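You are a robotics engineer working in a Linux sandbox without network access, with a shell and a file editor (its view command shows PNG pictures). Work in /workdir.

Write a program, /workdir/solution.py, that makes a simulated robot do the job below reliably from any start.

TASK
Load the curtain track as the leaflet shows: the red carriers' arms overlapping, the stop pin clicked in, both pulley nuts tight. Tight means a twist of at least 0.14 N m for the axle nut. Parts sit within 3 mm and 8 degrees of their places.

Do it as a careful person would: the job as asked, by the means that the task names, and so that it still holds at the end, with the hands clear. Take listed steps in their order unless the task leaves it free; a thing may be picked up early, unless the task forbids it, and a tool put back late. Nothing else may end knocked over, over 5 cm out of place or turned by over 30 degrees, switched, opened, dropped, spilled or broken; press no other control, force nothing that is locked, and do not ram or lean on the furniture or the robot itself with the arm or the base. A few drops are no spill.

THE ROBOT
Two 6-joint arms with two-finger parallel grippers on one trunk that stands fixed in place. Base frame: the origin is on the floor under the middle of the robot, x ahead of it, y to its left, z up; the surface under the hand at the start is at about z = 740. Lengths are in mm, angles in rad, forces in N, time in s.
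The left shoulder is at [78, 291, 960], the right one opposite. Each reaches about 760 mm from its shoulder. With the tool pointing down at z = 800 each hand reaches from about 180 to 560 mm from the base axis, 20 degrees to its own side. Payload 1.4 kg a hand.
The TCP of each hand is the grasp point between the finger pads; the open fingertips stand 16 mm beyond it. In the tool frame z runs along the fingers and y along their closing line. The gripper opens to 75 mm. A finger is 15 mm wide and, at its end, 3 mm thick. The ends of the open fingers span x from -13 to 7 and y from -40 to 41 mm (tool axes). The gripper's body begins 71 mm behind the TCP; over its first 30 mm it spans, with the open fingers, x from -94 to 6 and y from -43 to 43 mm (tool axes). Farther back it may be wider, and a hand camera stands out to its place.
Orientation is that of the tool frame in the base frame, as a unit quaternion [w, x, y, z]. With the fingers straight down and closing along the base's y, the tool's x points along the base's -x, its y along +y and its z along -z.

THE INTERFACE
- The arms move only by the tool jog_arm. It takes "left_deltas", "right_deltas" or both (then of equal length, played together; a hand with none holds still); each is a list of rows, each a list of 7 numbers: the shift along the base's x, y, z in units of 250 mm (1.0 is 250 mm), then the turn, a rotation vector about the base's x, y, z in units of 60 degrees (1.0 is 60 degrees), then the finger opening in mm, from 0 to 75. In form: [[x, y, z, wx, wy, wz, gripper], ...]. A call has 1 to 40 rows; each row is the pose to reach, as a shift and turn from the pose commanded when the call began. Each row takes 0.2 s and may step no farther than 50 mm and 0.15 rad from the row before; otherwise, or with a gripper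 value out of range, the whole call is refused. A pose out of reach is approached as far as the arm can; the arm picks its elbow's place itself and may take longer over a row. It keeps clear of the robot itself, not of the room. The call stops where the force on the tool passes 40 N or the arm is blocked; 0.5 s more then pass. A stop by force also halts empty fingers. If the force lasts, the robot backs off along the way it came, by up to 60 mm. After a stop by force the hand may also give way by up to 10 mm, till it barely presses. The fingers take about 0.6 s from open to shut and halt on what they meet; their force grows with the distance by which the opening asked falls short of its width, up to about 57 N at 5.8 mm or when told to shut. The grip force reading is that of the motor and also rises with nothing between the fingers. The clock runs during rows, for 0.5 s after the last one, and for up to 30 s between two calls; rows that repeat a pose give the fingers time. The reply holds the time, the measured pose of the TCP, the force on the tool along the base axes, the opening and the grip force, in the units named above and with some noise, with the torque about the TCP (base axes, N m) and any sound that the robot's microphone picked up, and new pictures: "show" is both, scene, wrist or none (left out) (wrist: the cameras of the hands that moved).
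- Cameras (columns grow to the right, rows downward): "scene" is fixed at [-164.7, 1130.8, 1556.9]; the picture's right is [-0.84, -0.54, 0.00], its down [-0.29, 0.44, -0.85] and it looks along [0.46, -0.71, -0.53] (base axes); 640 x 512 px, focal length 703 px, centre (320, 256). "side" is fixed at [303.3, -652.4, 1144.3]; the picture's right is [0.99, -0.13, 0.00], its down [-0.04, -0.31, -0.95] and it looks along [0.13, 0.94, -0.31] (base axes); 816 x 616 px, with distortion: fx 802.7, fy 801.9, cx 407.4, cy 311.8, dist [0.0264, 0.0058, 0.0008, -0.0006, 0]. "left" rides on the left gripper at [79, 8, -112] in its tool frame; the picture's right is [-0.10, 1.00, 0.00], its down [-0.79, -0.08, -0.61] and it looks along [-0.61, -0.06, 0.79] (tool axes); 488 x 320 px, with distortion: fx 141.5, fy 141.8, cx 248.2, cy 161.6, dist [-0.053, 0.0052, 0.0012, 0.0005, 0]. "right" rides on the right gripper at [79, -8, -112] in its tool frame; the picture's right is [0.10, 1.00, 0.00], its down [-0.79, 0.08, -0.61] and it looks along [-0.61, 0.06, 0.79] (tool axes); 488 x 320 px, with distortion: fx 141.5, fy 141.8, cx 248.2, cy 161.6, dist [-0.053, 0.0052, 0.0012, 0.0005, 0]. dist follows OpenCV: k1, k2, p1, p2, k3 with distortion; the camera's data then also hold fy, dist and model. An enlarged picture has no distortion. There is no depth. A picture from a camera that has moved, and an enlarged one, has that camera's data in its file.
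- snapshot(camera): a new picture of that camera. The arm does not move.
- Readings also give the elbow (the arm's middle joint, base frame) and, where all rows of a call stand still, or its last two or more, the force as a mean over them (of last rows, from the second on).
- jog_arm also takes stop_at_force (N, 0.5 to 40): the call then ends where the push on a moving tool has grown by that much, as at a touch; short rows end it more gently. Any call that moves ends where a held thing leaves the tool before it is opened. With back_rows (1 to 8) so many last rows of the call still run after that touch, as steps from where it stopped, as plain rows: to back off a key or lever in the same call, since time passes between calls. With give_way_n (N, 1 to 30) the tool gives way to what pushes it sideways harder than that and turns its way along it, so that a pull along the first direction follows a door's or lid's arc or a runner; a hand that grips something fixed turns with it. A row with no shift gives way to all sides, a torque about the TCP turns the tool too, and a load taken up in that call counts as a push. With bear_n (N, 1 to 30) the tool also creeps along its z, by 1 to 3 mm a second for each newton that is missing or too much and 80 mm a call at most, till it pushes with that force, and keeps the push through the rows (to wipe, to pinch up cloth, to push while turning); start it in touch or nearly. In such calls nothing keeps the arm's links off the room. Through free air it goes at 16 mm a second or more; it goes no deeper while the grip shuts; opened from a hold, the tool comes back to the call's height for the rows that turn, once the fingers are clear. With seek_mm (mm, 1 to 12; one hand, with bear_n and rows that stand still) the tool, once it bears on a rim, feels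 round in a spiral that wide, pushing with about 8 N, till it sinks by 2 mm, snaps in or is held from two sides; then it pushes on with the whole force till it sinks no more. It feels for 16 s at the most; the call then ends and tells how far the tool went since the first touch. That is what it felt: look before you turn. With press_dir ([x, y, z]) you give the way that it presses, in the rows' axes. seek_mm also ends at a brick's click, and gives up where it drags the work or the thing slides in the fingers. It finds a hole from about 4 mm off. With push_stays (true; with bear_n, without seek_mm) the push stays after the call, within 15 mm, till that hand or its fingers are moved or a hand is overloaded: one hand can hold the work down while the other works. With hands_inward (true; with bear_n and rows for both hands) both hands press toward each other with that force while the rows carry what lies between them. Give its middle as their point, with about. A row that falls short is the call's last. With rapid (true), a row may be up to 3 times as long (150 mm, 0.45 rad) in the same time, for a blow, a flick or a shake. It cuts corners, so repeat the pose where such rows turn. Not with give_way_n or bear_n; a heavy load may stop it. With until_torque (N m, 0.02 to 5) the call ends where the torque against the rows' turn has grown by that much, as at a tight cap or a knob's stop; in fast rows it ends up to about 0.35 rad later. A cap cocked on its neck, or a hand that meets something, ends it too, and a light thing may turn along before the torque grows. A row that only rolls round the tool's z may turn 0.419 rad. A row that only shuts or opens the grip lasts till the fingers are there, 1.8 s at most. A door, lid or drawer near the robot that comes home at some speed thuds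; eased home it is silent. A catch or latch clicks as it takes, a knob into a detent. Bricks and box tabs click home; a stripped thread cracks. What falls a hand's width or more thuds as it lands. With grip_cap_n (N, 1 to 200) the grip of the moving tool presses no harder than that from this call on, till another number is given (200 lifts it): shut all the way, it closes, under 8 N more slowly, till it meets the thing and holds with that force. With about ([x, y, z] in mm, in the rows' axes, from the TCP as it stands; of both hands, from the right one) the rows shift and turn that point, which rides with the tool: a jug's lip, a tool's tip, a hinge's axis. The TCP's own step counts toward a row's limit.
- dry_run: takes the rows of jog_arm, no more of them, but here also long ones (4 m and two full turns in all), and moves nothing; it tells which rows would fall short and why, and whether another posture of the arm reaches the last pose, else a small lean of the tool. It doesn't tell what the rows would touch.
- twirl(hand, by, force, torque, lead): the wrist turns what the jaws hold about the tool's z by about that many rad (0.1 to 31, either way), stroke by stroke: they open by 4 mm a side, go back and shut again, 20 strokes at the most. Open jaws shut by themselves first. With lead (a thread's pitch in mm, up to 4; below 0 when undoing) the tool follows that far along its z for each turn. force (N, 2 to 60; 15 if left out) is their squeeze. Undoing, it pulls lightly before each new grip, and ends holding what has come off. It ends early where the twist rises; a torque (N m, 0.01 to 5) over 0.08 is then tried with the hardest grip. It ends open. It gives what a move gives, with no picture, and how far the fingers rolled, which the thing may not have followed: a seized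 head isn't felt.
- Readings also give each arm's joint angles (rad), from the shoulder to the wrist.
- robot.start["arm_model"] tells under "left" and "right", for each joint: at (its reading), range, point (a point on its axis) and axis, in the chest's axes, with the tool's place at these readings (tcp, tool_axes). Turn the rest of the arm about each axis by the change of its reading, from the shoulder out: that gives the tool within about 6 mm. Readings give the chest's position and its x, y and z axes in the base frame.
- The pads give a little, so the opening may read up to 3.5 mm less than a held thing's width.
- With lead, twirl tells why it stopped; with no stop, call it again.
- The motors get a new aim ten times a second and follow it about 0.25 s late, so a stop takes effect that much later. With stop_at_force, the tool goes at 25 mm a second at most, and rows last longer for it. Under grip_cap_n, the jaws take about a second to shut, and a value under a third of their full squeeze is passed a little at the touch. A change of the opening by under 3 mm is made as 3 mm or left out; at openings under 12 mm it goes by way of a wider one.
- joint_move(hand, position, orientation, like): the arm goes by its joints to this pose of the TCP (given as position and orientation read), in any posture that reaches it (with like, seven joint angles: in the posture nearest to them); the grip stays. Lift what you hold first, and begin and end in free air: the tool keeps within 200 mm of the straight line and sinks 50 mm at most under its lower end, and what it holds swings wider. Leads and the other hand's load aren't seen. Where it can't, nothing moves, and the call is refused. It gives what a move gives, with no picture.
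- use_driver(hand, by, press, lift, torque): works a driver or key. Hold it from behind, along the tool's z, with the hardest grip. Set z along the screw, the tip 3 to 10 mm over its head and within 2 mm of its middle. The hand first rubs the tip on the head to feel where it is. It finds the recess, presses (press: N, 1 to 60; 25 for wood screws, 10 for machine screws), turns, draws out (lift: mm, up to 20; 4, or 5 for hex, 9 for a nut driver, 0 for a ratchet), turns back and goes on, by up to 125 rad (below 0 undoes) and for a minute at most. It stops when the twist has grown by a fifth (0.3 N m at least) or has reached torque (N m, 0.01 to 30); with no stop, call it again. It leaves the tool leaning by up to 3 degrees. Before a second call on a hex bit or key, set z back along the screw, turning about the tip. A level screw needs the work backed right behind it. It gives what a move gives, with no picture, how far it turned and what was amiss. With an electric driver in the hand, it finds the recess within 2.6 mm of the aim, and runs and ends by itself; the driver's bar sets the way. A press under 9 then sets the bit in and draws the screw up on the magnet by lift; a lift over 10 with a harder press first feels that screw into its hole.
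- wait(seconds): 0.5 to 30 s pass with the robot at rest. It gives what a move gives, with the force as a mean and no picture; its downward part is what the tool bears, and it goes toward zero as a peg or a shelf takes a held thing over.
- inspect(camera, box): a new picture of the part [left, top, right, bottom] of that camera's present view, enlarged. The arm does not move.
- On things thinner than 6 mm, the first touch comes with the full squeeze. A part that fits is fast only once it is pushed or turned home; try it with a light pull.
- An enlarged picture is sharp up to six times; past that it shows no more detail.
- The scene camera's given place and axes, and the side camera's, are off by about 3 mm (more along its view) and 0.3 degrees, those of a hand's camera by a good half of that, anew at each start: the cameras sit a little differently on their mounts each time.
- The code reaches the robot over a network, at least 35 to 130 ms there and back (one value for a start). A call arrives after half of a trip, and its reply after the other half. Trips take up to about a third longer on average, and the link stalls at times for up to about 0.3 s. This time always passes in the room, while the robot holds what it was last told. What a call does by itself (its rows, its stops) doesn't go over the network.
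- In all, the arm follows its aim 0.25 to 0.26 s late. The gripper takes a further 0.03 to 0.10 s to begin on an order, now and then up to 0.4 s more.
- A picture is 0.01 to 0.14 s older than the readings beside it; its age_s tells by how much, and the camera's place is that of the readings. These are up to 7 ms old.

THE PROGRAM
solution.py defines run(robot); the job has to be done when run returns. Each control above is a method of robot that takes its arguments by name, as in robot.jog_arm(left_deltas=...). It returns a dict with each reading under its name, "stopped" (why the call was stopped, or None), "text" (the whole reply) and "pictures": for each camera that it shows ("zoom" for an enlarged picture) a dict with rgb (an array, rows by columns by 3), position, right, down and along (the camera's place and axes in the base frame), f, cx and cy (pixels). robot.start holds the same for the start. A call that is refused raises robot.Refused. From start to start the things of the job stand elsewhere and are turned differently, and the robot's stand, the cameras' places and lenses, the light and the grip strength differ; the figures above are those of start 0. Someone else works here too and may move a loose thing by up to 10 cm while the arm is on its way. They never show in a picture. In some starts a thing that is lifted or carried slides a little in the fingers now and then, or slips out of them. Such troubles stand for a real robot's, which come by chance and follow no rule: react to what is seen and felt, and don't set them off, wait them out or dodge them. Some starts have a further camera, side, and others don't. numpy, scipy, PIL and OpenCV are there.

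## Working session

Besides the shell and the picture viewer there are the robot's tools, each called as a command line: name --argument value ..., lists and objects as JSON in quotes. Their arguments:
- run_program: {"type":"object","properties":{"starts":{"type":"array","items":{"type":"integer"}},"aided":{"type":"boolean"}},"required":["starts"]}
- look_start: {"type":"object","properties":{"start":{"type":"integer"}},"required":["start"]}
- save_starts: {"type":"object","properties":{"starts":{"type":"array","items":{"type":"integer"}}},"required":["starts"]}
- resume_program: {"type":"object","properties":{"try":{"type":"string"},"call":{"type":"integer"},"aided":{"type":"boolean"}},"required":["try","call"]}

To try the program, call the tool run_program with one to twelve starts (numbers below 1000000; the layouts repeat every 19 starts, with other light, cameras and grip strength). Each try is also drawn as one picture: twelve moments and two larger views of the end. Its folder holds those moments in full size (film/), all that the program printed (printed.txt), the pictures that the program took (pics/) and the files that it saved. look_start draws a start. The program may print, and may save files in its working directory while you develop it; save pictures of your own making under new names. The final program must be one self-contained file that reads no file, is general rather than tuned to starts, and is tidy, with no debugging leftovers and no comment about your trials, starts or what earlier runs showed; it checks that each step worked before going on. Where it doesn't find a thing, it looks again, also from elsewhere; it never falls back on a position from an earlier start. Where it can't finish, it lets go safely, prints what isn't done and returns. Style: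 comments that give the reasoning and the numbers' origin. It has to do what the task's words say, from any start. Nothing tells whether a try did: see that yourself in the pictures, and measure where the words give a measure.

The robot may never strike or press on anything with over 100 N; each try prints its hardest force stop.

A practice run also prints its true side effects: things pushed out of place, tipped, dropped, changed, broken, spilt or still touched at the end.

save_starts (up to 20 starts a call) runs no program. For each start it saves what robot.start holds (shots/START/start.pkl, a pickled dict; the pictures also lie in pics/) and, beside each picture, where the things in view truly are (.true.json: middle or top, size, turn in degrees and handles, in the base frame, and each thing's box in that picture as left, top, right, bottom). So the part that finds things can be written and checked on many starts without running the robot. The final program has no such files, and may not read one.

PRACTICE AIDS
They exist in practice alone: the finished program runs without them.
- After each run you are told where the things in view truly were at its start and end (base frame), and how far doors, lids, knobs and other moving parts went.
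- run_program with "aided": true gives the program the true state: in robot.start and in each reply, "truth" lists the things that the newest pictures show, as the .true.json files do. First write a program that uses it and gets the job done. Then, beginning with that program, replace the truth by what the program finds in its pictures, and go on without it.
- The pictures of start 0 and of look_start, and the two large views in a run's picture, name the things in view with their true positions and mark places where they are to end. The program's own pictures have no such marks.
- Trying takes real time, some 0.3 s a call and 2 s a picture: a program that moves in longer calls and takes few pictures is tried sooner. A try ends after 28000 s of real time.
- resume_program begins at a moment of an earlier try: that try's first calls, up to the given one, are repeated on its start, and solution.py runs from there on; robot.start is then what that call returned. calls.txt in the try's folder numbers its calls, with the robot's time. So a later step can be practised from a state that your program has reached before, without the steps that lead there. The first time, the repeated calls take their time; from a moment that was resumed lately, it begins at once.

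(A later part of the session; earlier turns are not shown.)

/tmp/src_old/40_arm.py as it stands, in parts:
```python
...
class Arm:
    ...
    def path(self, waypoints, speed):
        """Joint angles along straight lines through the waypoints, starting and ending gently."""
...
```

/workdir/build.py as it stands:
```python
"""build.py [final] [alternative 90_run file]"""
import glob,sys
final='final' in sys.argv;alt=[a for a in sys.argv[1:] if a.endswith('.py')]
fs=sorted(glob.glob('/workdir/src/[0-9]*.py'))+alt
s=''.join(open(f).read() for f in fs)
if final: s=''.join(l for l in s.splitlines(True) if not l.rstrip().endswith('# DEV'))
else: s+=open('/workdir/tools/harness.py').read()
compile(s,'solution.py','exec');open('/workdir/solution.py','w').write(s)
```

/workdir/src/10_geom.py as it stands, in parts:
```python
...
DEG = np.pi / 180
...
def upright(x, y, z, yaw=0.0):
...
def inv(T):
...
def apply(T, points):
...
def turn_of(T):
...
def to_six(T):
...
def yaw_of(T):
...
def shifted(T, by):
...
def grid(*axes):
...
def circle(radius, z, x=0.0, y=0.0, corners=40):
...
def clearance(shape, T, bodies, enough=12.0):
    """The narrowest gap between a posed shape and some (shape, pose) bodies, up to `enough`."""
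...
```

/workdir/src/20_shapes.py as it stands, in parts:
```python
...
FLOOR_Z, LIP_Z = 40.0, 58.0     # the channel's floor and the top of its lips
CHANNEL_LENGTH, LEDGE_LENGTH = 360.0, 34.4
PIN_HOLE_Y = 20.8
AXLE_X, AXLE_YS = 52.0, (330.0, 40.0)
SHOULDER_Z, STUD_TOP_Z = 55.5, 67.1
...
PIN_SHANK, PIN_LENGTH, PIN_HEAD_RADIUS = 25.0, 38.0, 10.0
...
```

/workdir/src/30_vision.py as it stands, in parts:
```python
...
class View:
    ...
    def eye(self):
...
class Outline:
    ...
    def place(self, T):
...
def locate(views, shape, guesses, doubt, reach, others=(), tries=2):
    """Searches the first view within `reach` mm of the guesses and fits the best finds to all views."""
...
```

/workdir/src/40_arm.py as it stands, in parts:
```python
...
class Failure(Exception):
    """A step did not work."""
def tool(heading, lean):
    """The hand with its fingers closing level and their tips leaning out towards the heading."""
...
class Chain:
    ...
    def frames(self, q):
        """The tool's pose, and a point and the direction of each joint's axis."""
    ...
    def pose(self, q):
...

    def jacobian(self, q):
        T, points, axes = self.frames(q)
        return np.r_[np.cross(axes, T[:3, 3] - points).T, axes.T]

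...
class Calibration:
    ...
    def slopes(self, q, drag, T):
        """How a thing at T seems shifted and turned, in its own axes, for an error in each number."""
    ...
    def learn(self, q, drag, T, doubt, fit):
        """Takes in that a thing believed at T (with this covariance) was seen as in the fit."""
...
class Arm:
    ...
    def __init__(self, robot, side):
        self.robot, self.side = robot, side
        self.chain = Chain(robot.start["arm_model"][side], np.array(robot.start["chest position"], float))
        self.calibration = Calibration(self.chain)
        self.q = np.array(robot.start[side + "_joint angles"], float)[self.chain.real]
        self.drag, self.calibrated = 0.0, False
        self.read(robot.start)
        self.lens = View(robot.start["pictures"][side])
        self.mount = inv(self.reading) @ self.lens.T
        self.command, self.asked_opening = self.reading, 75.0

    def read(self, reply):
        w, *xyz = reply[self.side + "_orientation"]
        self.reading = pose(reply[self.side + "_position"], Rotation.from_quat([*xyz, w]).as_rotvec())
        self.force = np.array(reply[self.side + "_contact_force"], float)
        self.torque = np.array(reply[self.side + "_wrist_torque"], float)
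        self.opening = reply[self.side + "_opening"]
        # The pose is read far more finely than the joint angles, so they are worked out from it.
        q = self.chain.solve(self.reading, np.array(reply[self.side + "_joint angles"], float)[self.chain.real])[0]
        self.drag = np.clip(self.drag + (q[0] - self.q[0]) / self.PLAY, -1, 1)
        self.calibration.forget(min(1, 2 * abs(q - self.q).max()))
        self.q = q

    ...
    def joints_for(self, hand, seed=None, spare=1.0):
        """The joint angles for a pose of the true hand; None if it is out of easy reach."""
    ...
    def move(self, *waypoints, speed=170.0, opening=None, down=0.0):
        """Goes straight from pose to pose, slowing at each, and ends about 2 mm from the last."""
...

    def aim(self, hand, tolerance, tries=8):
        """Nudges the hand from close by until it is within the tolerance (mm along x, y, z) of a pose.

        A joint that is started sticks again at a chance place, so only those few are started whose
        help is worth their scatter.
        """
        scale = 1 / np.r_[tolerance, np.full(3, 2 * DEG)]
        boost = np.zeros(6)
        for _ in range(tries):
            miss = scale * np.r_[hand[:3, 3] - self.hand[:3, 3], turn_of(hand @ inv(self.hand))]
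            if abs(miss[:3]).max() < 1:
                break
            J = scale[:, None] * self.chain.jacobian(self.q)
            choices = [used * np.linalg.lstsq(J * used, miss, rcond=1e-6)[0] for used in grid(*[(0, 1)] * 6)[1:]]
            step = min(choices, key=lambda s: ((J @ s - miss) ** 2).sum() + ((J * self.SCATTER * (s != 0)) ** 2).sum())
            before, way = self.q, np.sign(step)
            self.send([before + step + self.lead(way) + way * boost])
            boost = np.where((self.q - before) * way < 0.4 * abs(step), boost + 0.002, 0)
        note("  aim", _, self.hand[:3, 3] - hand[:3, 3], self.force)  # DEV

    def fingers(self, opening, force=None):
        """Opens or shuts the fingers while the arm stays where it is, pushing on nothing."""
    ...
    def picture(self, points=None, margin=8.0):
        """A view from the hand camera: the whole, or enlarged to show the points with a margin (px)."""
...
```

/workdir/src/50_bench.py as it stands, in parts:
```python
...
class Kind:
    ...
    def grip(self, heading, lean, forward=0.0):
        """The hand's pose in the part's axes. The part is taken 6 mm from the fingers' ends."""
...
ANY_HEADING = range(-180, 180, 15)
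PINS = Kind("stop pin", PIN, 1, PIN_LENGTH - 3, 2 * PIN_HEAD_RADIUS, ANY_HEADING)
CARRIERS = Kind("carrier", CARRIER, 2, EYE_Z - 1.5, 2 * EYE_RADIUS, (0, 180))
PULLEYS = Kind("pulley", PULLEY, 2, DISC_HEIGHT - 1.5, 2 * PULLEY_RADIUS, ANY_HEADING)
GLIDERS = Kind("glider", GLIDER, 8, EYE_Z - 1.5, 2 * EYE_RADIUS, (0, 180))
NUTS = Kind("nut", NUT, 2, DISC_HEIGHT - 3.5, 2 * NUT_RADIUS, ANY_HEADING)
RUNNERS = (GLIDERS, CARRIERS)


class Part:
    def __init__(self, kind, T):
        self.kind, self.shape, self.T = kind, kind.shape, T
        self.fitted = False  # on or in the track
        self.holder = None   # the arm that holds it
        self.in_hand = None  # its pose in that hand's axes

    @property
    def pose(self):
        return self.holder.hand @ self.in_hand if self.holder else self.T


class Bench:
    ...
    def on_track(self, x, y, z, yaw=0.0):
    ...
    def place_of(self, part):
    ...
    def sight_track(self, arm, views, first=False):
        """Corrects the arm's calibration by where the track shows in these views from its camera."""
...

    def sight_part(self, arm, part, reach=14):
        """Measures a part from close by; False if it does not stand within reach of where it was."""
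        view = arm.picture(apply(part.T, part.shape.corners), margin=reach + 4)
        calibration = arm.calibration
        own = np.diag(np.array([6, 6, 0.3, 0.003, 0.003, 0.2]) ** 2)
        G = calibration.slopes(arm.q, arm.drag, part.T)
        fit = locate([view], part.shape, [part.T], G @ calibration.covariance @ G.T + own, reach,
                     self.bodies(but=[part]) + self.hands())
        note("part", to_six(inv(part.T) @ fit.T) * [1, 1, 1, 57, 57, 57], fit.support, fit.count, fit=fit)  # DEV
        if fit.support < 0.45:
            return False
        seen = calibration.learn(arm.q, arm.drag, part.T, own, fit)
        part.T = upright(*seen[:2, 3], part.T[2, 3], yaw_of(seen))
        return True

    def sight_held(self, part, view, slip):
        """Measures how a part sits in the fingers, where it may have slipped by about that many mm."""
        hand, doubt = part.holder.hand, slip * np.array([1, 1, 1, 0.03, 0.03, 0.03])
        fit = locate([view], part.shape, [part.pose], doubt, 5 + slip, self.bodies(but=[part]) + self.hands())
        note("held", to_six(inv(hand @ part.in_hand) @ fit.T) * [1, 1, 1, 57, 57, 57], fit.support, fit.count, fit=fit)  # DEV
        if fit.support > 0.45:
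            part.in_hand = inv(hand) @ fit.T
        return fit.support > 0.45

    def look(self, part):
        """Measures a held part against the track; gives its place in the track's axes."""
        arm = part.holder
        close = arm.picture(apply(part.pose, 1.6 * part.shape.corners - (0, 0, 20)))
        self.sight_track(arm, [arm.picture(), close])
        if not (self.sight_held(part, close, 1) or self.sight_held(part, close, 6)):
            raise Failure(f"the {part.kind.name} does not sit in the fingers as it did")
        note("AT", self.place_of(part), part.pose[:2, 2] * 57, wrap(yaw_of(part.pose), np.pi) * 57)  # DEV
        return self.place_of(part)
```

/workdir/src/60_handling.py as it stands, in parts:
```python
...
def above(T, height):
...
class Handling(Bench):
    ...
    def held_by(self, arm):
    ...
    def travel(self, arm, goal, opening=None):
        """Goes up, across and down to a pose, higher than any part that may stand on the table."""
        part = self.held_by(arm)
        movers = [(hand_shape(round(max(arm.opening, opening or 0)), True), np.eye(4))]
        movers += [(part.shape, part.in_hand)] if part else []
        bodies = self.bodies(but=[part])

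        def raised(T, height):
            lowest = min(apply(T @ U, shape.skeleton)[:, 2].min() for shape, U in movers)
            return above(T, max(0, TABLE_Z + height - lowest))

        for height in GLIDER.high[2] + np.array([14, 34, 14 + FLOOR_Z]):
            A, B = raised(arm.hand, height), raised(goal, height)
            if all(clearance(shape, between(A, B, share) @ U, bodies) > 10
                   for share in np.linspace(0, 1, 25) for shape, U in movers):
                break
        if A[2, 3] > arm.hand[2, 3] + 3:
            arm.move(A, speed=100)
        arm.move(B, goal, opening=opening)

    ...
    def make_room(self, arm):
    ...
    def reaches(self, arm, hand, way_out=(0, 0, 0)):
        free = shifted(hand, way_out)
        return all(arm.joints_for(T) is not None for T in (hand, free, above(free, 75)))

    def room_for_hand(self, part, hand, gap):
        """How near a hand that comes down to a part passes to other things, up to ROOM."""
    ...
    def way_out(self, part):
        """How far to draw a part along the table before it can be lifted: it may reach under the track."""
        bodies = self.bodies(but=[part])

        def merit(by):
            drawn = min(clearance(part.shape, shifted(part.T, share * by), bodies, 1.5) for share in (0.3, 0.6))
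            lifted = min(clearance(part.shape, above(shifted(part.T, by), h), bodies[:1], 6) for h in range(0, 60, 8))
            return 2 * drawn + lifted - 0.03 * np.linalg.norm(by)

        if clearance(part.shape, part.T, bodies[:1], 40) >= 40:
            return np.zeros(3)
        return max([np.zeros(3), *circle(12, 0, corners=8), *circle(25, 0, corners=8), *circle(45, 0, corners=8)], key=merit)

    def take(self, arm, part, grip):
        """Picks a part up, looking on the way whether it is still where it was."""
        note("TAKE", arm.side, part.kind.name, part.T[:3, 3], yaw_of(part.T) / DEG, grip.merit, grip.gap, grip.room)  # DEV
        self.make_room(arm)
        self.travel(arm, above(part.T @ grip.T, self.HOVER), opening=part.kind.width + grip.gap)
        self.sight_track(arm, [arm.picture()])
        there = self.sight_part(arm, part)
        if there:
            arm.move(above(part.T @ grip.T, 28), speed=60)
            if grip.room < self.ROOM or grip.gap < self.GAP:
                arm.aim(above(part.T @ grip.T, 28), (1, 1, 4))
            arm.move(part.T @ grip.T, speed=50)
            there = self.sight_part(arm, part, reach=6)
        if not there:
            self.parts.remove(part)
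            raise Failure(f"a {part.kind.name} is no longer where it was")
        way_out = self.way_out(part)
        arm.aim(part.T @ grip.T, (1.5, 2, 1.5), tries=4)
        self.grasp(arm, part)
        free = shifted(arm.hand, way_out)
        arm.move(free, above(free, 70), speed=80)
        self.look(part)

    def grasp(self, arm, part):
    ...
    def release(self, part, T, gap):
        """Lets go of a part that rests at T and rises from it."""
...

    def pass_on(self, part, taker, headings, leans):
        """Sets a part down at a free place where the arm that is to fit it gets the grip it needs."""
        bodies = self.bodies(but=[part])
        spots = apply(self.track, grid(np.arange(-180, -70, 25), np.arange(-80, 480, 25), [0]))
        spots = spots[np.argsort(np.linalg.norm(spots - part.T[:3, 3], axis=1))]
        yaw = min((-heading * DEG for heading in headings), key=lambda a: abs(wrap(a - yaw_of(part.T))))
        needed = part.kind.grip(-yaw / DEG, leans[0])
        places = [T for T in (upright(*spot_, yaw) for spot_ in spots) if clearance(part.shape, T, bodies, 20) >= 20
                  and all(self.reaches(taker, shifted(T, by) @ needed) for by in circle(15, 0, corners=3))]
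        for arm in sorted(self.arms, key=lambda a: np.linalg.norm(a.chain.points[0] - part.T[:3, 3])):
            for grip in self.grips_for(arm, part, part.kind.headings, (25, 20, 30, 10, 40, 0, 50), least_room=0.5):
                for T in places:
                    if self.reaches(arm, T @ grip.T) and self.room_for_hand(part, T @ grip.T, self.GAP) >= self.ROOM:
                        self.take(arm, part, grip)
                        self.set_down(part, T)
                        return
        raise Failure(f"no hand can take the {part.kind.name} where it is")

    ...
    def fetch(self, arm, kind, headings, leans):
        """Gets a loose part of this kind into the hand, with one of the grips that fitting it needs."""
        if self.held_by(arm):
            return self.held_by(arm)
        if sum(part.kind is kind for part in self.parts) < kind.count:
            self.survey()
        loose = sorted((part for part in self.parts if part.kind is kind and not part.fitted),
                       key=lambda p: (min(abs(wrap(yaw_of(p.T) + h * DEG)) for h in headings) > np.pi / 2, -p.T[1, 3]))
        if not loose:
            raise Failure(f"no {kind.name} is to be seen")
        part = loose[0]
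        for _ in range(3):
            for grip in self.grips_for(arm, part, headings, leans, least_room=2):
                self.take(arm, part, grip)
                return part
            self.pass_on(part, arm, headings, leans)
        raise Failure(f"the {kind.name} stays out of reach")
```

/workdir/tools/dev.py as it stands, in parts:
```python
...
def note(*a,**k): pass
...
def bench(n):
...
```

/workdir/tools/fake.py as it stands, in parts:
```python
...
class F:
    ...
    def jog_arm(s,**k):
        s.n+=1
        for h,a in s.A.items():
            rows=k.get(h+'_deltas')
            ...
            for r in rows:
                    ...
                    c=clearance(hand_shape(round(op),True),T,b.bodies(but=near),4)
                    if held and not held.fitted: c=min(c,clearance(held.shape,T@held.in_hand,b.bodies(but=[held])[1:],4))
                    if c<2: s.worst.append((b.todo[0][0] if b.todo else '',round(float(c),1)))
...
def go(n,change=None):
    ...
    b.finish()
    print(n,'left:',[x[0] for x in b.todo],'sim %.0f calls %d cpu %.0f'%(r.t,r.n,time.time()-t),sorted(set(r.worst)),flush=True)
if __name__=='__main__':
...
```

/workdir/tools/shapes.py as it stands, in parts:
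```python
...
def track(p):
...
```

```bash
cd /workdir && python - <<'EOF'
p='src/40_arm.py';s=open(p).read()
s=s.replace('''    def jacobian(self, q):
        T, points, axes = self.frames(q)
        return np.r_[np.cross(axes, T[:3, 3] - points).T, axes.T]''','''    def jacobian(self, q, point=(0, 0, 0)):
        T, points, axes = self.frames(q)
        return np.r_[np.cross(axes, apply(T, point) - points).T, axes.T]''')
s=s.replace('''    def aim(self, hand, tolerance, tries=8):
        """Nudges the hand from close by until it is within the tolerance (mm along x, y, z) of a pose.
''','''    def aim(self, hand, tolerance, point=(0, 0, 9), tries=8):
        """Nudges the hand towards a pose close by, until a point of it is within tolerance (x, y, z).
''')
s=s.replace("np.r_[hand[:3, 3] - self.hand[:3, 3], turn_of(hand @ inv(self.hand))]","np.r_[apply(hand, point) - apply(self.hand, point), turn_of(hand @ inv(self.hand))]")
s=s.replace("self.chain.jacobian(self.q)\n","self.chain.jacobian(self.q, point)\n")
s=s.replace('''note("  aim", _, self.hand[:3, 3] - hand[:3, 3], self.force)''','''note("  aim", _, apply(self.hand, point) - apply(hand, point), self.force)''')
s=s.replace('''        self.opening = reply[self.side + "_opening"]
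''','''        self.opening = reply[self.side + "_opening"]
        self.clicks += "click" in reply.get("text", "")
''')
s=s.replace("self.drag, self.calibrated = 0.0, False","self.drag, self.calibrated, self.clicks = 0.0, False, 0")
open(p,'w').write(s)

p='src/50_bench.py';s=open(p).read()
a=s.index('    def sight_part');b=s.index('    def sight_held')
s=s[:a]+'''    def close_up(self, arm, part, margin):
        """An enlarged view of a part and so many mm round it, with the calibration brought up to date."""
        low, high = part.shape.low - margin, part.shape.high + margin
        view = arm.picture(apply(part.pose, grid(*zip(low, high))), margin=0)
        self.sight_track(arm, [arm.picture(), view])
        return view

    def sight_part(self, arm, part, doubt, reach):
        """Measures a part from close by; False if it does not stand within reach of where it was."""
        view, calibration = self.close_up(arm, part, reach + 5), arm.calibration
        own = np.kron(np.eye(2), part.T[:3, :3].T) * doubt
        own = own @ own.T
        G = calibration.slopes(arm.q, arm.drag, part.T)
        fit = locate([view], part.shape, [part.T], G @ calibration.covariance @ G.T + own, reach,
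                     self.bodies(but=[part]) + self.hands())
        note("part", to_six(inv(part.T) @ fit.T) * [1, 1, 1, 57, 57, 57], fit.support, fit.count, fit=fit)  # DEV
        if fit.support > 0.45:
            part.T = calibration.learn(arm.q, arm.drag, part.T, own, fit)
        return fit.support > 0.45

'''+s[b:]
s=s.replace('''        arm = part.holder
        close = arm.picture(apply(part.pose, 1.6 * part.shape.corners - (0, 0, 20)))
        self.sight_track(arm, [arm.picture(), close])
''','''        close = self.close_up(part.holder, part, 15)
''')
s=s.replace('''        self.fitted = False  # on or in the track
        self.holder = None   # the arm that holds it''','''        self.place = None    # once it is in or on the track: how far along it belongs
        self.holder = None   # the arm that holds it''')
s=s.replace('''class Part:''','''# How far a part may be from where it is believed: shifts and turns along the table's axes.
ON_TABLE = (6, 6, 0.2, 0.003, 0.003, 0.2)
IN_CHANNEL = (0.7, 6, 0.2, 0.003, 0.003, 0.03)
ON_AXIS = (0.7, 0.7, 4, 0.02, 0.02, 0.001)


class Part:''').replace("RUNNERS = (GLIDERS, CARRIERS)\n\n\n","RUNNERS = (GLIDERS, CARRIERS)\n\n")
open(p,'w').write(s)

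p='src/60_handling.py';s=open(p).read()
s=s.replace('''        self.sight_track(arm, [arm.picture()])
        there = self.sight_part(arm, part)
''','''        there = self.sight_part(arm, part, ON_TABLE, reach=14)
''').replace("self.sight_part(arm, part, reach=6)","self.sight_part(arm, part, ON_TABLE, reach=6)").replace("not part.fitted","part.place is None")
s=s.replace('''        bodies = self.bodies(but=[part])
        spots = apply(self.track, grid(np.arange(-180, -70, 25), np.arange(-80, 480, 25), [0]))
        spots = spots[np.argsort(np.linalg.norm(spots - part.T[:3, 3], axis=1))]
''','').replace('''        places = [T for T in (upright(*spot_, yaw) for spot_ in spots) if clearance(part.shape, T, bodies, 20) >= 20
                  and all(''','''        places = [T for T in self.free_places(part, yaw)
                  if all(''').replace('''    def pass_on(''','''    def free_places(self, part, yaw):
        """Poses for a part on the table before the track, well clear of all else, the nearest first."""
        bodies = self.bodies(but=[part])
        places = [self.on_track(x, y, 0, yaw) for x, y in grid(np.arange(-180, -70, 25), np.arange(-80, 480, 25))]
        return sorted((T for T in places if clearance(part.shape, T, bodies, 20) >= 20),
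                      key=lambda T: np.linalg.norm((T - part.pose)[:2, 3]))

    def pass_on(''')
open(p,'w').write(s)
p='tools/fake.py';s=open(p).read()
s=s.replace("not held.fitted","held.place is None")
open(p,'w').write(s)
EOF
cat > src/70_job.py <<'EOF'


# ---------------------------------------------------------------------------------------------
# The steps of the leaflet
# ---------------------------------------------------------------------------------------------

class Assembly(Handling):
    RUNNER_LEAN, AXLE_LEAN, PIN_LEAN = 38, 36, 50  # degrees; the arms do not reach the track with less
    EYE_GAP = 6.5       # so open, a finger stands midway between two eyes
    PITCH = 1.25        # M8

    def holding(self, part, x, y, z, heading=0.0, pitch=0.0):
        """The hand's pose that has its part upright at this place on the track, the hand so headed."""
        closing = part.in_hand[1, :2]  # the fingers' closing line in the part's axes
        own = np.arctan2(-closing[0], closing[1])
        if part.kind in RUNNERS:
            own = np.pi * round(own / np.pi)
        return self.on_track(x, y, z) @ pose(turn=(pitch, 0, 0)) @ upright(0, 0, 0, heading * DEG - own) @ inv(part.in_hand)

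    def line_up(self, part, x, y, z, heading, tolerance):
        """Brings a held part to a place in the air, till the camera shows it there."""
        arm = part.holder
        self.look(part)
        arm.move(self.holding(part, x, y, z, heading), speed=40)
        for _ in range(3):
            arm.aim(self.holding(part, x, y, z, heading), (0.8 * tolerance, 0.8 * tolerance, 3), part.in_hand[:3, 3])
            if abs(self.look(part)[:2] - (x, y)).max() < tolerance:
                break

    def fitted(self, kind, place):
        return next((part for part in self.parts if part.kind is kind and part.place == place), None)

    # Gliders and carriers

    def load_runner(self, kind, headings, place):
        """Stands a glider or carrier on the ledge and slides it down the channel to its place."""
        arm, part = self.left, self.fitted(kind, place)
        if not part:
            part = self.fetch(arm, kind, headings, self.RUNNER_LEAN + np.array([0, -4, 4]))
            start = -part.shape.high[1] - 5
            self.travel(arm, self.holding(part, 0, start, FLOOR_Z + 15))
            self.line_up(part, 0, start, FLOOR_Z + 5, 0, tolerance=1.5)
            arm.move(self.holding(part, 0, start, FLOOR_Z - 2), speed=30)
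            self.look(part)
            arm.move(self.holding(part, 0, start + 14, FLOOR_Z - 2), speed=20)
            if self.look(part)[1] < start + 8:
                arm.move(self.holding(part, 0, start, FLOOR_Z), speed=30)
                raise Failure(f"the {kind.name} caught on the track's mouth")
            part.place = place
        if part.holder:
            self.slide(part)
        self.check_runner(part)

    def slide(self, part):
        """Slides a held runner along the channel and leaves it at its place.

        Pushed by its tall eye, the foot tips and wedges under the lips; so it is held half way up its
        play of 1.5 mm and tilted a little the other way. Short moves keep a jam harmless.
        """
        arm = part.holder

        def riding(y, way):
            return self.holding(part, 0, y, FLOOR_Z + 0.75, pitch=way * 0.4 / (part.shape.high[1] - 3))

        y = self.place_of(part)[1]
        for count in range(24):
            way, rest = np.sign(part.place - y), abs(part.place - y)
            if rest < 0.9:
                break
            goal = y + way * min(40 if y > 15 else 20, rest)
            if rest > 5:
                arm.move(riding(goal, way), speed=50 if rest > 40 else 30)
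            else:
                arm.aim(shifted(arm.hand, (goal - y) * self.track[:3, 1]), (3, 0.6, 3), part.in_hand[:3, 3], tries=4)
            y = self.place_of(part)[1]
            jammed = abs(goal - y) > 10
            if jammed:
                note("JAM")  # DEV
                arm.move(riding(self.look(part)[1] - 5 * way, way), speed=30)
            if jammed or rest < 80 or count % 2:
                y = self.look(part)[1]
        self.release(part, self.on_track(0, y, FLOOR_Z, yaw_of(inv(self.track) @ part.pose)), self.EYE_GAP)

    def check_runner(self, part):
        """Measures where a runner stands in the channel, and takes it again if that is over 2 mm off."""
        arm = self.left

        def hand(height):
            return self.on_track(0, self.place_of(part)[1], FLOOR_Z + height) @ part.kind.grip(0, self.RUNNER_LEAN)

        for _ in range(3):
            self.travel(arm, hand(self.HOVER), opening=part.kind.width + self.EYE_GAP)
            if not any(self.sight_part(arm, part, IN_CHANNEL, reach) for reach in (8, 25)):
                raise Failure(f"the {part.kind.name} is not to be seen in the channel")
            note("FINAL", part.place, self.place_of(part) - (0, part.place, 0))  # DEV
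            if abs(self.place_of(part)[1] - part.place) < 2:
                return
            arm.aim(hand(28), (2, 0.8, 4))
            arm.move(hand(0), speed=30)
            self.grasp(arm, part)
            self.look(part)
            self.slide(part)
        raise Failure(f"the {part.kind.name} does not stay at its place")

    def check_runners(self):
        for part in sorted((part for part in self.parts if part.kind in RUNNERS), key=lambda p: -p.place):
            if part.holder:
                self.slide(part)
            self.check_runner(part)

    # The stop pin

    def insert_pin(self):
        """Lowers the pin through the slot, short of the last glider's eye, and draws it on into its hole."""
        arm = self.right
        part = self.fetch(arm, PINS, ANY_HEADING, [self.PIN_LEAN])
        # The fingers have to close across the track, as the pin's head all but touches that glider.
        heading = next((h for h in (70, 65, 60, 55) if self.reaches(arm, self.holding(part, 0, PIN_HOLE_Y, 33, h))), 50)
        short = PIN_HOLE_Y - 3
        self.travel(arm, self.holding(part, 0, short - 5, LIP_Z + 15, heading))
        self.line_up(part, 0, short, LIP_Z + 5, heading, tolerance=1.2)
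        arm.move(self.holding(part, 0, short, FLOOR_Z + 5, heading), speed=25)
        if self.look(part)[2] < LIP_Z - 5:
            for y in (PIN_HOLE_Y - 0.5, PIN_HOLE_Y + 1, PIN_HOLE_Y - 1, PIN_HOLE_Y):
                self.line_up(part, 0, y, FLOOR_Z + 3, heading, tolerance=1.2)
                arm.move(self.holding(part, 0, y, FLOOR_Z - 5, heading), speed=20, down=3)
                if self.look(part)[2] < FLOOR_Z - 2:
                    part.place = PIN_HOLE_Y
                    self.release(part, part.pose, gap=8)
                    return
        arm.move(self.holding(part, 0, short, FLOOR_Z + 5, heading), speed=25)
        raise Failure("the pin did not find its hole")

    def press_pin(self):
        """Presses on the pin's head with shut fingers, harder each time, till it has clicked home."""
        arm, part = self.left, self.fitted(PINS, PIN_HOLE_Y)

        def hand(height):
            return pose(apply(part.T, (0, 0, PIN_LENGTH + height))) @ tool(-10 * DEG, 30 * DEG) @ pose((-6, 0, -15))

        self.make_room(arm)
        self.travel(arm, hand(self.HOVER), opening=0)
        self.sight_part(arm, part, ON_AXIS, 6)
        note("PIN", self.place_of(part), self.right.clicks)  # DEV
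        arm.move(hand(6), speed=40)
        arm.aim(hand(6), (1.5, 1.5, 3))
        arm.move(hand(0), speed=20)
        for force in range(5, 40, 5):
            arm.move(hand(0), down=force)
            note("PRESS", force, arm.clicks)  # DEV
            self.sight_part(arm, part, ON_AXIS, 6)
            note("PIN", self.place_of(part))  # DEV
            if arm.clicks:
                break
        arm.move(hand(0), down=force / 2)
        arm.move(hand(0), hand(self.HOVER), speed=40)
        self.sight_part(arm, part, ON_AXIS, 6)
        note("PIN", self.place_of(part))  # DEV

    # Pulleys and nuts

    def headings_at(self, part, y, z):
        """The first and the last heading from which the left hand can hold a part on this axle."""
        hands = {h: self.on_track(AXLE_X, y, z) @ part.kind.grip(h, self.AXLE_LEAN) for h in range(-50, 60, 5)}
        good = [h for h, T in hands.items() if self.left.joints_for(T) is not None]
        if not good:
            raise Failure("the axle is out of reach")
        return max(good), min(good)

    def fit_pulley(self, y):
        arm = self.left
        part = self.fetch(arm, PULLEYS, ANY_HEADING, [self.AXLE_LEAN])
        heading = np.mean(self.headings_at(part, y, FLOOR_Z))
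        self.travel(arm, self.holding(part, AXLE_X, y, STUD_TOP_Z + 15, heading))
        self.line_up(part, AXLE_X, y, STUD_TOP_Z + 5, heading, tolerance=1.2)
        for _ in range(3):
            self.line_up(part, AXLE_X, y, SHOULDER_Z + 4, heading, tolerance=1.2)
            arm.move(self.holding(part, AXLE_X, y, FLOOR_Z, heading), speed=25)
            if self.look(part)[2] < SHOULDER_Z - 7:
                break
        else:
            raise Failure("the pulley did not go onto its axle")
        self.release(part, self.on_track(AXLE_X, y, FLOOR_Z + 1), gap=12)
        part.place = y
        self.sight_part(arm, part, ON_AXIS, 6)
        note("PULLEY", self.place_of(part))  # DEV

    def start_nut(self, y):
        """Sets a nut on its stud and turns it under a light push, which centres it, till it drops on."""
        arm = self.left
        part = self.fetch(arm, NUTS, ANY_HEADING, [self.AXLE_LEAN])
        first, last = self.headings_at(part, y, SHOULDER_Z)
        self.travel(arm, self.holding(part, AXLE_X, y, STUD_TOP_Z + 15, first))
        self.line_up(part, AXLE_X, y, STUD_TOP_Z + 4, first, tolerance=1.0)
        arm.move(self.holding(part, AXLE_X, y, STUD_TOP_Z - 4, first), speed=20)
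        self.look(part)
        arm.move(self.holding(part, AXLE_X, y, STUD_TOP_Z - 4, last), speed=100, down=4)
        z = self.look(part)[2]
        if z > STUD_TOP_Z - 3:
            raise Failure("the nut did not catch its thread")
        part.holder, part.place, part.T = None, y, self.on_track(AXLE_X, y, z)
        arm.fingers(NUTS.width + 12)

    def stroke(self, part, first, last, pieces=1):
        """Grips a nut anew and turns it from one heading to another; gives the twists felt on the way."""
        arm, twists = self.left, []
        axle = self.on_track(AXLE_X, part.place, self.place_of(part)[2])
        arm.move(axle @ NUTS.grip(first, self.AXLE_LEAN), opening=NUTS.width + 12)
        arm.aim(axle @ NUTS.grip(first, self.AXLE_LEAN), (2, 2.5, 1.8), tries=4)
        arm.fingers(0, 40)
        held = inv(axle) @ arm.hand
        try:
            for angle in np.linspace(0, last - first, pieces + 1)[1:]:
                arm.move(axle @ upright(0, 0, 0, angle * DEG) @ held, down=2)
                twists.append(arm.torque[2])
                if sum(twist > 0.25 for twist in twists) == 2:
                    break
        except Failure:  # the pads may slip right off a nut that has come to its seat
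            pass
        note("STROKE", np.array(twists) * 100, arm.opening)  # DEV
        arm.fingers(NUTS.width + 12)
        return twists

    def tighten_nut(self, y):
        arm, part = self.left, self.fitted(NUTS, y)
        first, last = self.headings_at(part, y, SHOULDER_Z)
        gain = self.PITCH * (first - last) / 360
        for _ in range(20):
            if not self.sight_part(arm, part, ON_AXIS, 6):
                raise Failure("the nut is not to be seen on its stud")
            note("NUT", self.place_of(part), self.place_of(part)[2])  # DEV
            strokes = min(int((self.place_of(part)[2] - SHOULDER_Z) / gain), 5)
            for _ in range(strokes):
                self.stroke(part, first, last)
                part.T = above(part.T, -gain)
            if strokes < 1 and sum(twist > 0.25 for twist in self.stroke(part, first, last, (first - last) // 6)) == 2:
                return
        raise Failure("the nut does not come tight")

    def plan(self):
        self.todo = []
        edge = CHANNEL_LENGTH
        train = [(GLIDERS, (0, 180))] * 4 + [(CARRIERS, (0,)), (CARRIERS, (180,))] + [(GLIDERS, (0, 180))] * 4
        for number, (kind, headings) in enumerate(train, 1):
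            half = kind.shape.high[1]
            self.todo.append((f"runner {number} ({kind.name})", self.load_runner, kind, headings, edge - 0.8 - half))
            edge -= 0.8 + 2 * half
        self.todo += [("check runners", self.check_runners), ("insert pin", self.insert_pin), ("press pin", self.press_pin)]
        self.todo += [("pulley", self.fit_pulley, y) for y in AXLE_YS]
        for y in AXLE_YS:
            self.todo += [("start nut", self.start_nut, y), ("tighten nut", self.tighten_nut, y)]
        self.todo += [("check runners", self.check_runners)]

    def finish(self):
        while self.todo:
            what, step, *details = self.todo[0]
            note("STEP", what)  # DEV
            for attempt in range(4):
                try:
                    step(*details)
                    break
                except Failure as failure:
                    print(f"{what}: {failure}")
                    note("FAILURE", failure)  # DEV
                    self.recover()
            else:
                return
            self.todo.pop(0)

    def recover(self):
        for arm in self.arms:
            part = self.held_by(arm)
            if part:
                arm.fingers(0, self.HOLD)
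                if arm.opening < part.kind.width - 5:
                    self.parts.remove(part)
            if not self.held_by(arm) and arm.asked_opening == 0:
                arm.fingers(min(75, arm.opening + 8))
EOF
python build.py && (OMP_NUM_THREADS=1 CHECK=1 python tools/fake.py 0 1 2 3 4 5 6 7 8 9 > /tmp/f1 2>&1 & OMP_NUM_THREADS=1 CHECK=1 python tools/fake.py 10 11 12 13 14 15 16 17 18 >/tmp/f2 2>&1; wait); cat /tmp/f1 /tmp/f2 | cut -c1-250
```

```text
   pass_on glider [597.  22.] 0 -> [496.99  15.51]
start nut: the left arm cannot follow its path
start nut: the left arm cannot follow its path
start nut: the left arm cannot follow its path
start nut: the left arm cannot follow its path
0 left: ['start nut', 'tighten nut', 'check runners'] sim 636 calls 359 cpu 47 [('insert pin', -0.5), ('insert pin', 0.0), ('insert pin', 0.3), ('insert pin', 0.6), ('insert pin', 1.1), ('insert pin', 1.2), ('insert pin', 1.3), ('insert pin', 1.4), (
   pass_on glider [552.  21.] -33 -> [496.99  65.51]
start nut: the left arm cannot follow its path
start nut: the left arm cannot follow its path
start nut: the left arm cannot follow its path
start nut: the left arm cannot follow its path
1 left: ['start nut', 'tighten nut', 'check runners'] sim 636 calls 359 cpu 42 [('insert pin', -0.5), ('insert pin', 0.0), ('insert pin', 0.3), ('insert pin', 0.6), ('insert pin', 1.1), ('insert pin', 1.2), ('insert pin', 1.3), ('insert pin', 1.4), (
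start nut: the left arm cannot follow its path
start nut: the left arm cannot follow its path
start nut: the left arm cannot follow its path
start nut: the left arm cannot follow its path
2 left: ['start nut', 'tighten nut', 'check runners'] sim 622 calls 350 cpu 34 [('insert pin', -0.5), ('insert pin', 0.0), ('insert pin', 0.3), ('insert pin', 0.6), ('insert pin', 1.1), ('insert pin', 1.2), ('insert pin', 1.3), ('insert pin', 1.4), (
start nut: the left arm cannot follow its path
start nut: the left arm cannot follow its path
start nut: the left arm cannot follow its path
start nut: the left arm cannot follow its path
3 left: ['start nut', 'tighten nut', 'check runners'] sim 621 calls 350 cpu 39 [('insert pin', -0.5), ('insert pin', 0.0), ('insert pin', 0.3), ('insert pin', 0.6), ('insert pin', 1.1), ('insert pin', 1.2), ('insert pin', 1.3), ('insert pin', 1.4), (
   pass_on glider [ 546. -144.] -22 -> [496.99 -34.5 ]
   pass_on pulley [617. 415.] -4 pulley: no hand can take the pulley where it is
   pass_on pulley [617. 415.] -4 pulley: no hand can take the pulley where it is
   pass_on pulley [617. 415.] -4 pulley: no hand can take the pulley where it is
   pass_on pulley [617. 415.] -4 pulley: no hand can take the pulley where it is
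4 left: ['pulley', 'start nut', 'tighten nut', 'start nut', 'tighten nut', 'check runners'] sim 384 calls 240 cpu 110 [('insert pin', -0.5), ('insert pin', 0.0), ('insert pin', 0.3), ('insert pin', 0.6), ('insert pin', 1.1), ('insert pin', 1.2), ('in
   pass_on glider [588. -47.] 11 -> [496.99 -34.5 ]
start nut: the left arm cannot follow its path
start nut: the left arm cannot follow its path
start nut: the left arm cannot follow its path
start nut: the left arm cannot follow its path
5 left: ['start nut', 'tighten nut', 'check runners'] sim 642 calls 360 cpu 43 [('insert pin', -0.5), ('insert pin', 0.0), ('insert pin', 0.3), ('insert pin', 0.6), ('insert pin', 1.1), ('insert pin', 1.2), ('insert pin', 1.3), ('insert pin', 1.4), (
start nut: the left arm cannot follow its path
start nut: the left arm cannot follow its path
start nut: the left arm cannot follow its path
start nut: the left arm cannot follow its path
6 left: ['start nut', 'tighten nut', 'check runners'] sim 622 calls 350 cpu 47 [('insert pin', -0.5), ('insert pin', 0.0), ('insert pin', 0.3), ('insert pin', 0.6), ('insert pin', 1.1), ('insert pin', 1.2), ('insert pin', 1.3), ('insert pin', 1.4), (
   pass_on glider [564. -60.] 30 -> [496.99 -34.5 ]
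   pass_on glider [ 466. -156.] 18 -> [471.99 -34.51]
start nut: the left arm cannot follow its path
start nut: the left arm cannot follow its path
start nut: the left arm cannot follow its path
start nut: the left arm cannot follow its path
7 left: ['start nut', 'tighten nut', 'check runners'] sim 668 calls 372 cpu 41 [('insert pin', -0.5), ('insert pin', 0.0), ('insert pin', 0.3), ('insert pin', 0.6), ('insert pin', 1.1), ('insert pin', 1.2), ('insert pin', 1.3), ('insert pin', 1.4), (
start nut: the left arm cannot follow its path
start nut: the left arm cannot follow its path
start nut: the left arm cannot follow its path
start nut: the left arm cannot follow its path
8 left: ['start nut', 'tighten nut', 'check runners'] sim 623 calls 350 cpu 32 [('insert pin', -0.5), ('insert pin', 0.0), ('insert pin', 0.3), ('insert pin', 0.6), ('insert pin', 1.1), ('insert pin', 1.2), ('insert pin', 1.3), ('insert pin', 1.4), (
   pass_on carrier [603.54 203.09] 173 runner 6 (carrier): no hand can take the carrier where it is
   pass_on carrier [603.54 203.09] 173 runner 6 (carrier): no hand can take the carrier where it is
   pass_on carrier [603.54 203.09] 173 runner 6 (carrier): no hand can take the carrier where it is
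   pass_on carrier [603.54 203.09] 173 runner 6 (carrier): no hand can take the carrier where it is
9 left: ['runner 6 (carrier)', 'runner 7 (glider)', 'runner 8 (glider)', 'runner 9 (glider)', 'runner 10 (glider)', 'check runners', 'insert pin', 'press pin', 'pulley', 'pulley', 'start nut', 'tighten nut', 'start nut', 'tighten nut', 'check runners
start nut: the left arm cannot follow its path
start nut: the left arm cannot follow its path
start nut: the left arm cannot follow its path
start nut: the left arm cannot follow its path
10 left: ['start nut', 'tighten nut', 'check runners'] sim 622 calls 350 cpu 34 [('insert pin', -0.5), ('insert pin', 0.0), ('insert pin', 0.3), ('insert pin', 0.6), ('insert pin', 1.1), ('insert pin', 1.2), ('insert pin', 1.3), ('insert pin', 1.4), 
start nut: the left arm cannot follow its path
start nut: the left arm cannot follow its path
start nut: the left arm cannot follow its path
start nut: the left arm cannot follow its path
11 left: ['start nut', 'tighten nut', 'check runners'] sim 619 calls 348 cpu 36 [('insert pin', -0.5), ('insert pin', 0.0), ('insert pin', 0.3), ('insert pin', 0.6), ('insert pin', 1.1), ('insert pin', 1.2), ('insert pin', 1.3), ('insert pin', 1.4), 
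   pass_on glider [ 524. -118.] 32 -> [496.99 -34.5 ]
start nut: the left arm cannot follow its path
start nut: the left arm cannot follow its path
start nut: the left arm cannot follow its path
start nut: the left arm cannot follow its path
12 left: ['start nut', 'tighten nut', 'check runners'] sim 645 calls 361 cpu 39 [('insert pin', -0.5), ('insert pin', 0.0), ('insert pin', 0.3), ('insert pin', 0.6), ('insert pin', 1.1), ('insert pin', 1.2), ('insert pin', 1.3), ('insert pin', 1.4), 
   pass_on glider [533. -60.] 29 -> [496.99 -34.5 ]
start nut: the left arm cannot follow its path
start nut: the left arm cannot follow its path
start nut: the left arm cannot follow its path
start nut: the left arm cannot follow its path
13 left: ['start nut', 'tighten nut', 'check runners'] sim 645 calls 360 cpu 41 [('insert pin', -0.5), ('insert pin', 0.0), ('insert pin', 0.3), ('insert pin', 0.6), ('insert pin', 1.1), ('insert pin', 1.2), ('insert pin', 1.3), ('insert pin', 1.4), 
   pass_on glider [ 517. -123.] 11 -> [496.99 -34.5 ]
start nut: the left arm cannot follow its path
start nut: the left arm cannot follow its path
start nut: the left arm cannot follow its path
start nut: the left arm cannot follow its path
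14 left: ['start nut', 'tighten nut', 'check runners'] sim 640 calls 360 cpu 38 [('insert pin', -0.5), ('insert pin', 0.0), ('insert pin', 0.3), ('insert pin', 0.6), ('insert pin', 1.1), ('insert pin', 1.2), ('insert pin', 1.3), ('insert pin', 1.4), 
   pass_on glider [ 516. -127.] 13 -> [496.99 -34.5 ]
start nut: the left arm cannot follow its path
start nut: the left arm cannot follow its path
start nut: the left arm cannot follow its path
start nut: the left arm cannot follow its path
15 left: ['start nut', 'tighten nut', 'check runners'] sim 644 calls 361 cpu 40 [('insert pin', -0.5), ('insert pin', 0.0), ('insert pin', 0.3), ('insert pin', 0.6), ('insert pin', 1.1), ('insert pin', 1.2), ('insert pin', 1.3), ('insert pin', 1.4), 
   pass_on glider [571. -72.] 9 -> [496.99 -34.5 ]
start nut: the left arm cannot follow its path
start nut: the left arm cannot follow its path
start nut: the left arm cannot follow its path
start nut: the left arm cannot follow its path
16 left: ['start nut', 'tighten nut', 'check runners'] sim 645 calls 361 cpu 42 [('insert pin', -0.5), ('insert pin', 0.0), ('insert pin', 0.3), ('insert pin', 0.6), ('insert pin', 1.1), ('insert pin', 1.2), ('insert pin', 1.3), ('insert pin', 1.4), 
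start nut: the left arm cannot follow its path
start nut: the left arm cannot follow its path
start nut: the left arm cannot follow its path
start nut: the left arm cannot follow its path
17 left: ['start nut', 'tighten nut', 'check runners'] sim 630 calls 362 cpu 32 [('insert pin', -0.5), ('insert pin', 0.0), ('insert pin', 0.3), ('insert pin', 0.6), ('insert pin', 1.2), ('insert pin', 1.4), ('insert pin', 1.8), ('press pin', 0.0), (
start nut: the left arm cannot follow its path
start nut: the left arm cannot follow its path
start nut: the left arm cannot follow its path
start nut: the left arm cannot follow its path
18 left: ['start nut', 'tighten nut', 'check runners'] sim 619 calls 349 cpu 32 [('insert pin', -0.5), ('insert pin', 0.0), ('insert pin', 0.3), ('insert pin', 0.6), ('insert pin', 1.1), ('insert pin', 1.2), ('insert pin', 1.3), ('insert pin', 1.4), 
```

```bash
cd /workdir && cat > /tmp/chk.py <<'EOF'
import sys;sys.path.insert(0,'/workdir/tools')
from dev import *
b=bench(9);p=min(b.parts,key=lambda p:np.linalg.norm(p.T[:2,3]-(605,215)));print(p.T[:2,3],yaw_of(p.T)/DEG,b.way_out(p),clearance(p.shape,p.T,b.bodies([p])),b.left.chain.low)
for lean in (15,18,20,22,25,28,30,33):
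  for h in (168,180,192):
    print(lean,h,[round(float(b.room_for_hand(p,p.T@p.kind.grip(h,lean,f),9)),1) for f in(0,3,6,8)],[(lambda q:None if q is None else round(float(q[2]),2))(b.left.joints_for(shifted(p.T@p.kind.grip(h,lean,6),by),spare=0)) for by in((0,0,0),(8,0,0),(8,0,40),(8,0,75))])
EOF
OMP_NUM_THREADS=1 python /tmp/chk.py
```

```text
[603.54 203.09] 173.0 [12.62  0.    0.  ] 1.6000000000000014 [-2.58 -1.54  0.24 -1.54  0.03 -2.06]
15 168 [-2.3, -2.2, -0.3, 1.1] [None, None, None, None]
15 180 [-1.9, 0.7, 3.3, 4.5] [None, None, None, None]
15 192 [-1.6, 1.0, 3.7, 5.3] [None, None, None, None]
18 168 [-2.3, -2.3, -0.9, 0.3] [0.56, None, None, None]
18 180 [-1.9, -0.2, 2.3, 3.5] [0.57, None, None, None]
18 192 [-2.0, 0.3, 3.0, 4.3] [0.54, None, None, None]
20 168 [-2.3, -2.3, -0.9, -0.1] [0.73, 0.58, 0.3, None]
20 180 [-1.9, -0.8, 1.7, 2.9] [0.73, 0.59, 0.34, None]
20 192 [-2.0, -0.2, 2.4, 3.6] [0.72, 0.56, None, None]
22 168 [-2.3, -2.3, -1.5, -0.6] [0.85, 0.74, 0.61, 0.3]
22 180 [-1.9, -1.4, 1.0, 2.3] [0.86, 0.75, 0.62, 0.35]
22 192 [-2.0, -0.9, 1.7, 3.0] [0.84, 0.73, 0.59, None]
25 168 [-2.3, -2.3, -2.2, -1.1] [1.0, 0.92, 0.83, 0.7]
25 180 [-1.9, -2.1, 0.3, 1.6] [1.01, 0.92, 0.84, 0.71]
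25 192 [-2.1, -1.8, 0.7, 2.1] [0.99, 0.9, 0.81, 0.67]
28 168 [-2.3, -2.4, -2.2, -1.7] [1.13, 1.05, 0.98, 0.88]
28 180 [-1.9, -2.1, -0.7, 0.8] [1.14, 1.06, 0.99, 0.89]
28 192 [-2.1, -2.3, -0.1, 1.2] [1.11, 1.04, 0.97, 0.86]
30 168 [-2.3, -2.5, -2.2, -1.7] [1.2, 1.14, 1.07, 0.98]
30 180 [-1.9, -2.1, -1.1, 0.3] [1.21, 1.14, 1.08, 0.99]
30 192 [-2.1, -2.3, -0.8, 0.7] [1.19, 1.12, 1.05, 0.96]
33 168 [-2.3, -2.5, -2.2, -1.8] [1.3, 1.24, 1.19, 1.11]
33 180 [-1.9, -2.1, -0.9, -0.5] [1.31, 1.25, 1.2, 1.12]
33 192 [-2.0, -2.2, -0.6, -0.2] [1.29, 1.23, 1.17, 1.09]
```

```bash
cd /workdir && python - <<'EOF'
p='src/60_handling.py';s=open(p).read()
s=s.replace("least_room=0.5","least_room=-1").replace("*circle(12, 0, corners=8), *circle(25, 0, corners=8), *circle(45, 0, corners=8)]","*(by for length in (8, 16, 28, 45) for by in circle(length, 0, corners=8))]")
s=s.replace("""        return all(arm.joints_for(T) is not None for T in (hand, free, above(free, 75)))""","""        return all(arm.joints_for(T, spare=spare) is not None for T, spare in ((hand, 1), (above(free, 75), 0.6)))""")
open(p,'w').write(s)
p='src/70_job.py';s=open(p).read()
s=s.replace("""        self.travel(arm, self.holding(part, AXLE_X, y, STUD_TOP_Z + 15, first))
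""","""        self.travel(arm, self.holding(part, AXLE_X, y, STUD_TOP_Z + 15, (first + last) / 2))
        arm.move(self.holding(part, AXLE_X, y, STUD_TOP_Z + 15, first))
""")
open(p,'w').write(s)
p='tools/fake.py';s=open(p).read()
s=s.replace("sorted(set(r.worst)),flush","{k:min(v for a,v in r.worst if a==k) for k,_ in r.worst},flush").replace("[x[0] for x in b.todo]","[x[0] for x in b.todo[:1]]")
open(p,'w').write(s)
EOF
python build.py && (OMP_NUM_THREADS=1 CHECK=1 python tools/fake.py 7 9 > /tmp/f1 2>&1 & OMP_NUM_THREADS=1 CHECK=1 python tools/fake.py 8 17 >/tmp/f2 2>&1; wait); cat /tmp/f1 /tmp/f2 | uniq | cut -c1-250
```

```text
   pass_on glider [564. -60.] 30 -> [496.99 -34.5 ]
   pass_on glider [ 466. -156.] 18 -> [471.99 -34.51]
start nut: the left arm cannot follow its path
7 left: ['start nut'] sim 676 calls 377 cpu 43 {'insert pin': -0.5, 'press pin': 0.0}
   pass_on carrier [603.54 203.09] 173 -> [496.99 215.5 ]
start nut: the left arm cannot follow its path
9 left: ['start nut'] sim 647 calls 365 cpu 34 {'runner 6 (carrier)': 0.0, 'insert pin': -0.5, 'press pin': 0.0}
start nut: the left arm cannot follow its path
8 left: ['start nut'] sim 632 calls 355 cpu 29 {'insert pin': -0.5, 'press pin': 0.0}
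start nut: the left arm cannot follow its path
17 left: ['start nut'] sim 639 calls 367 cpu 29 {'insert pin': -0.5, 'press pin': 0.0}
```

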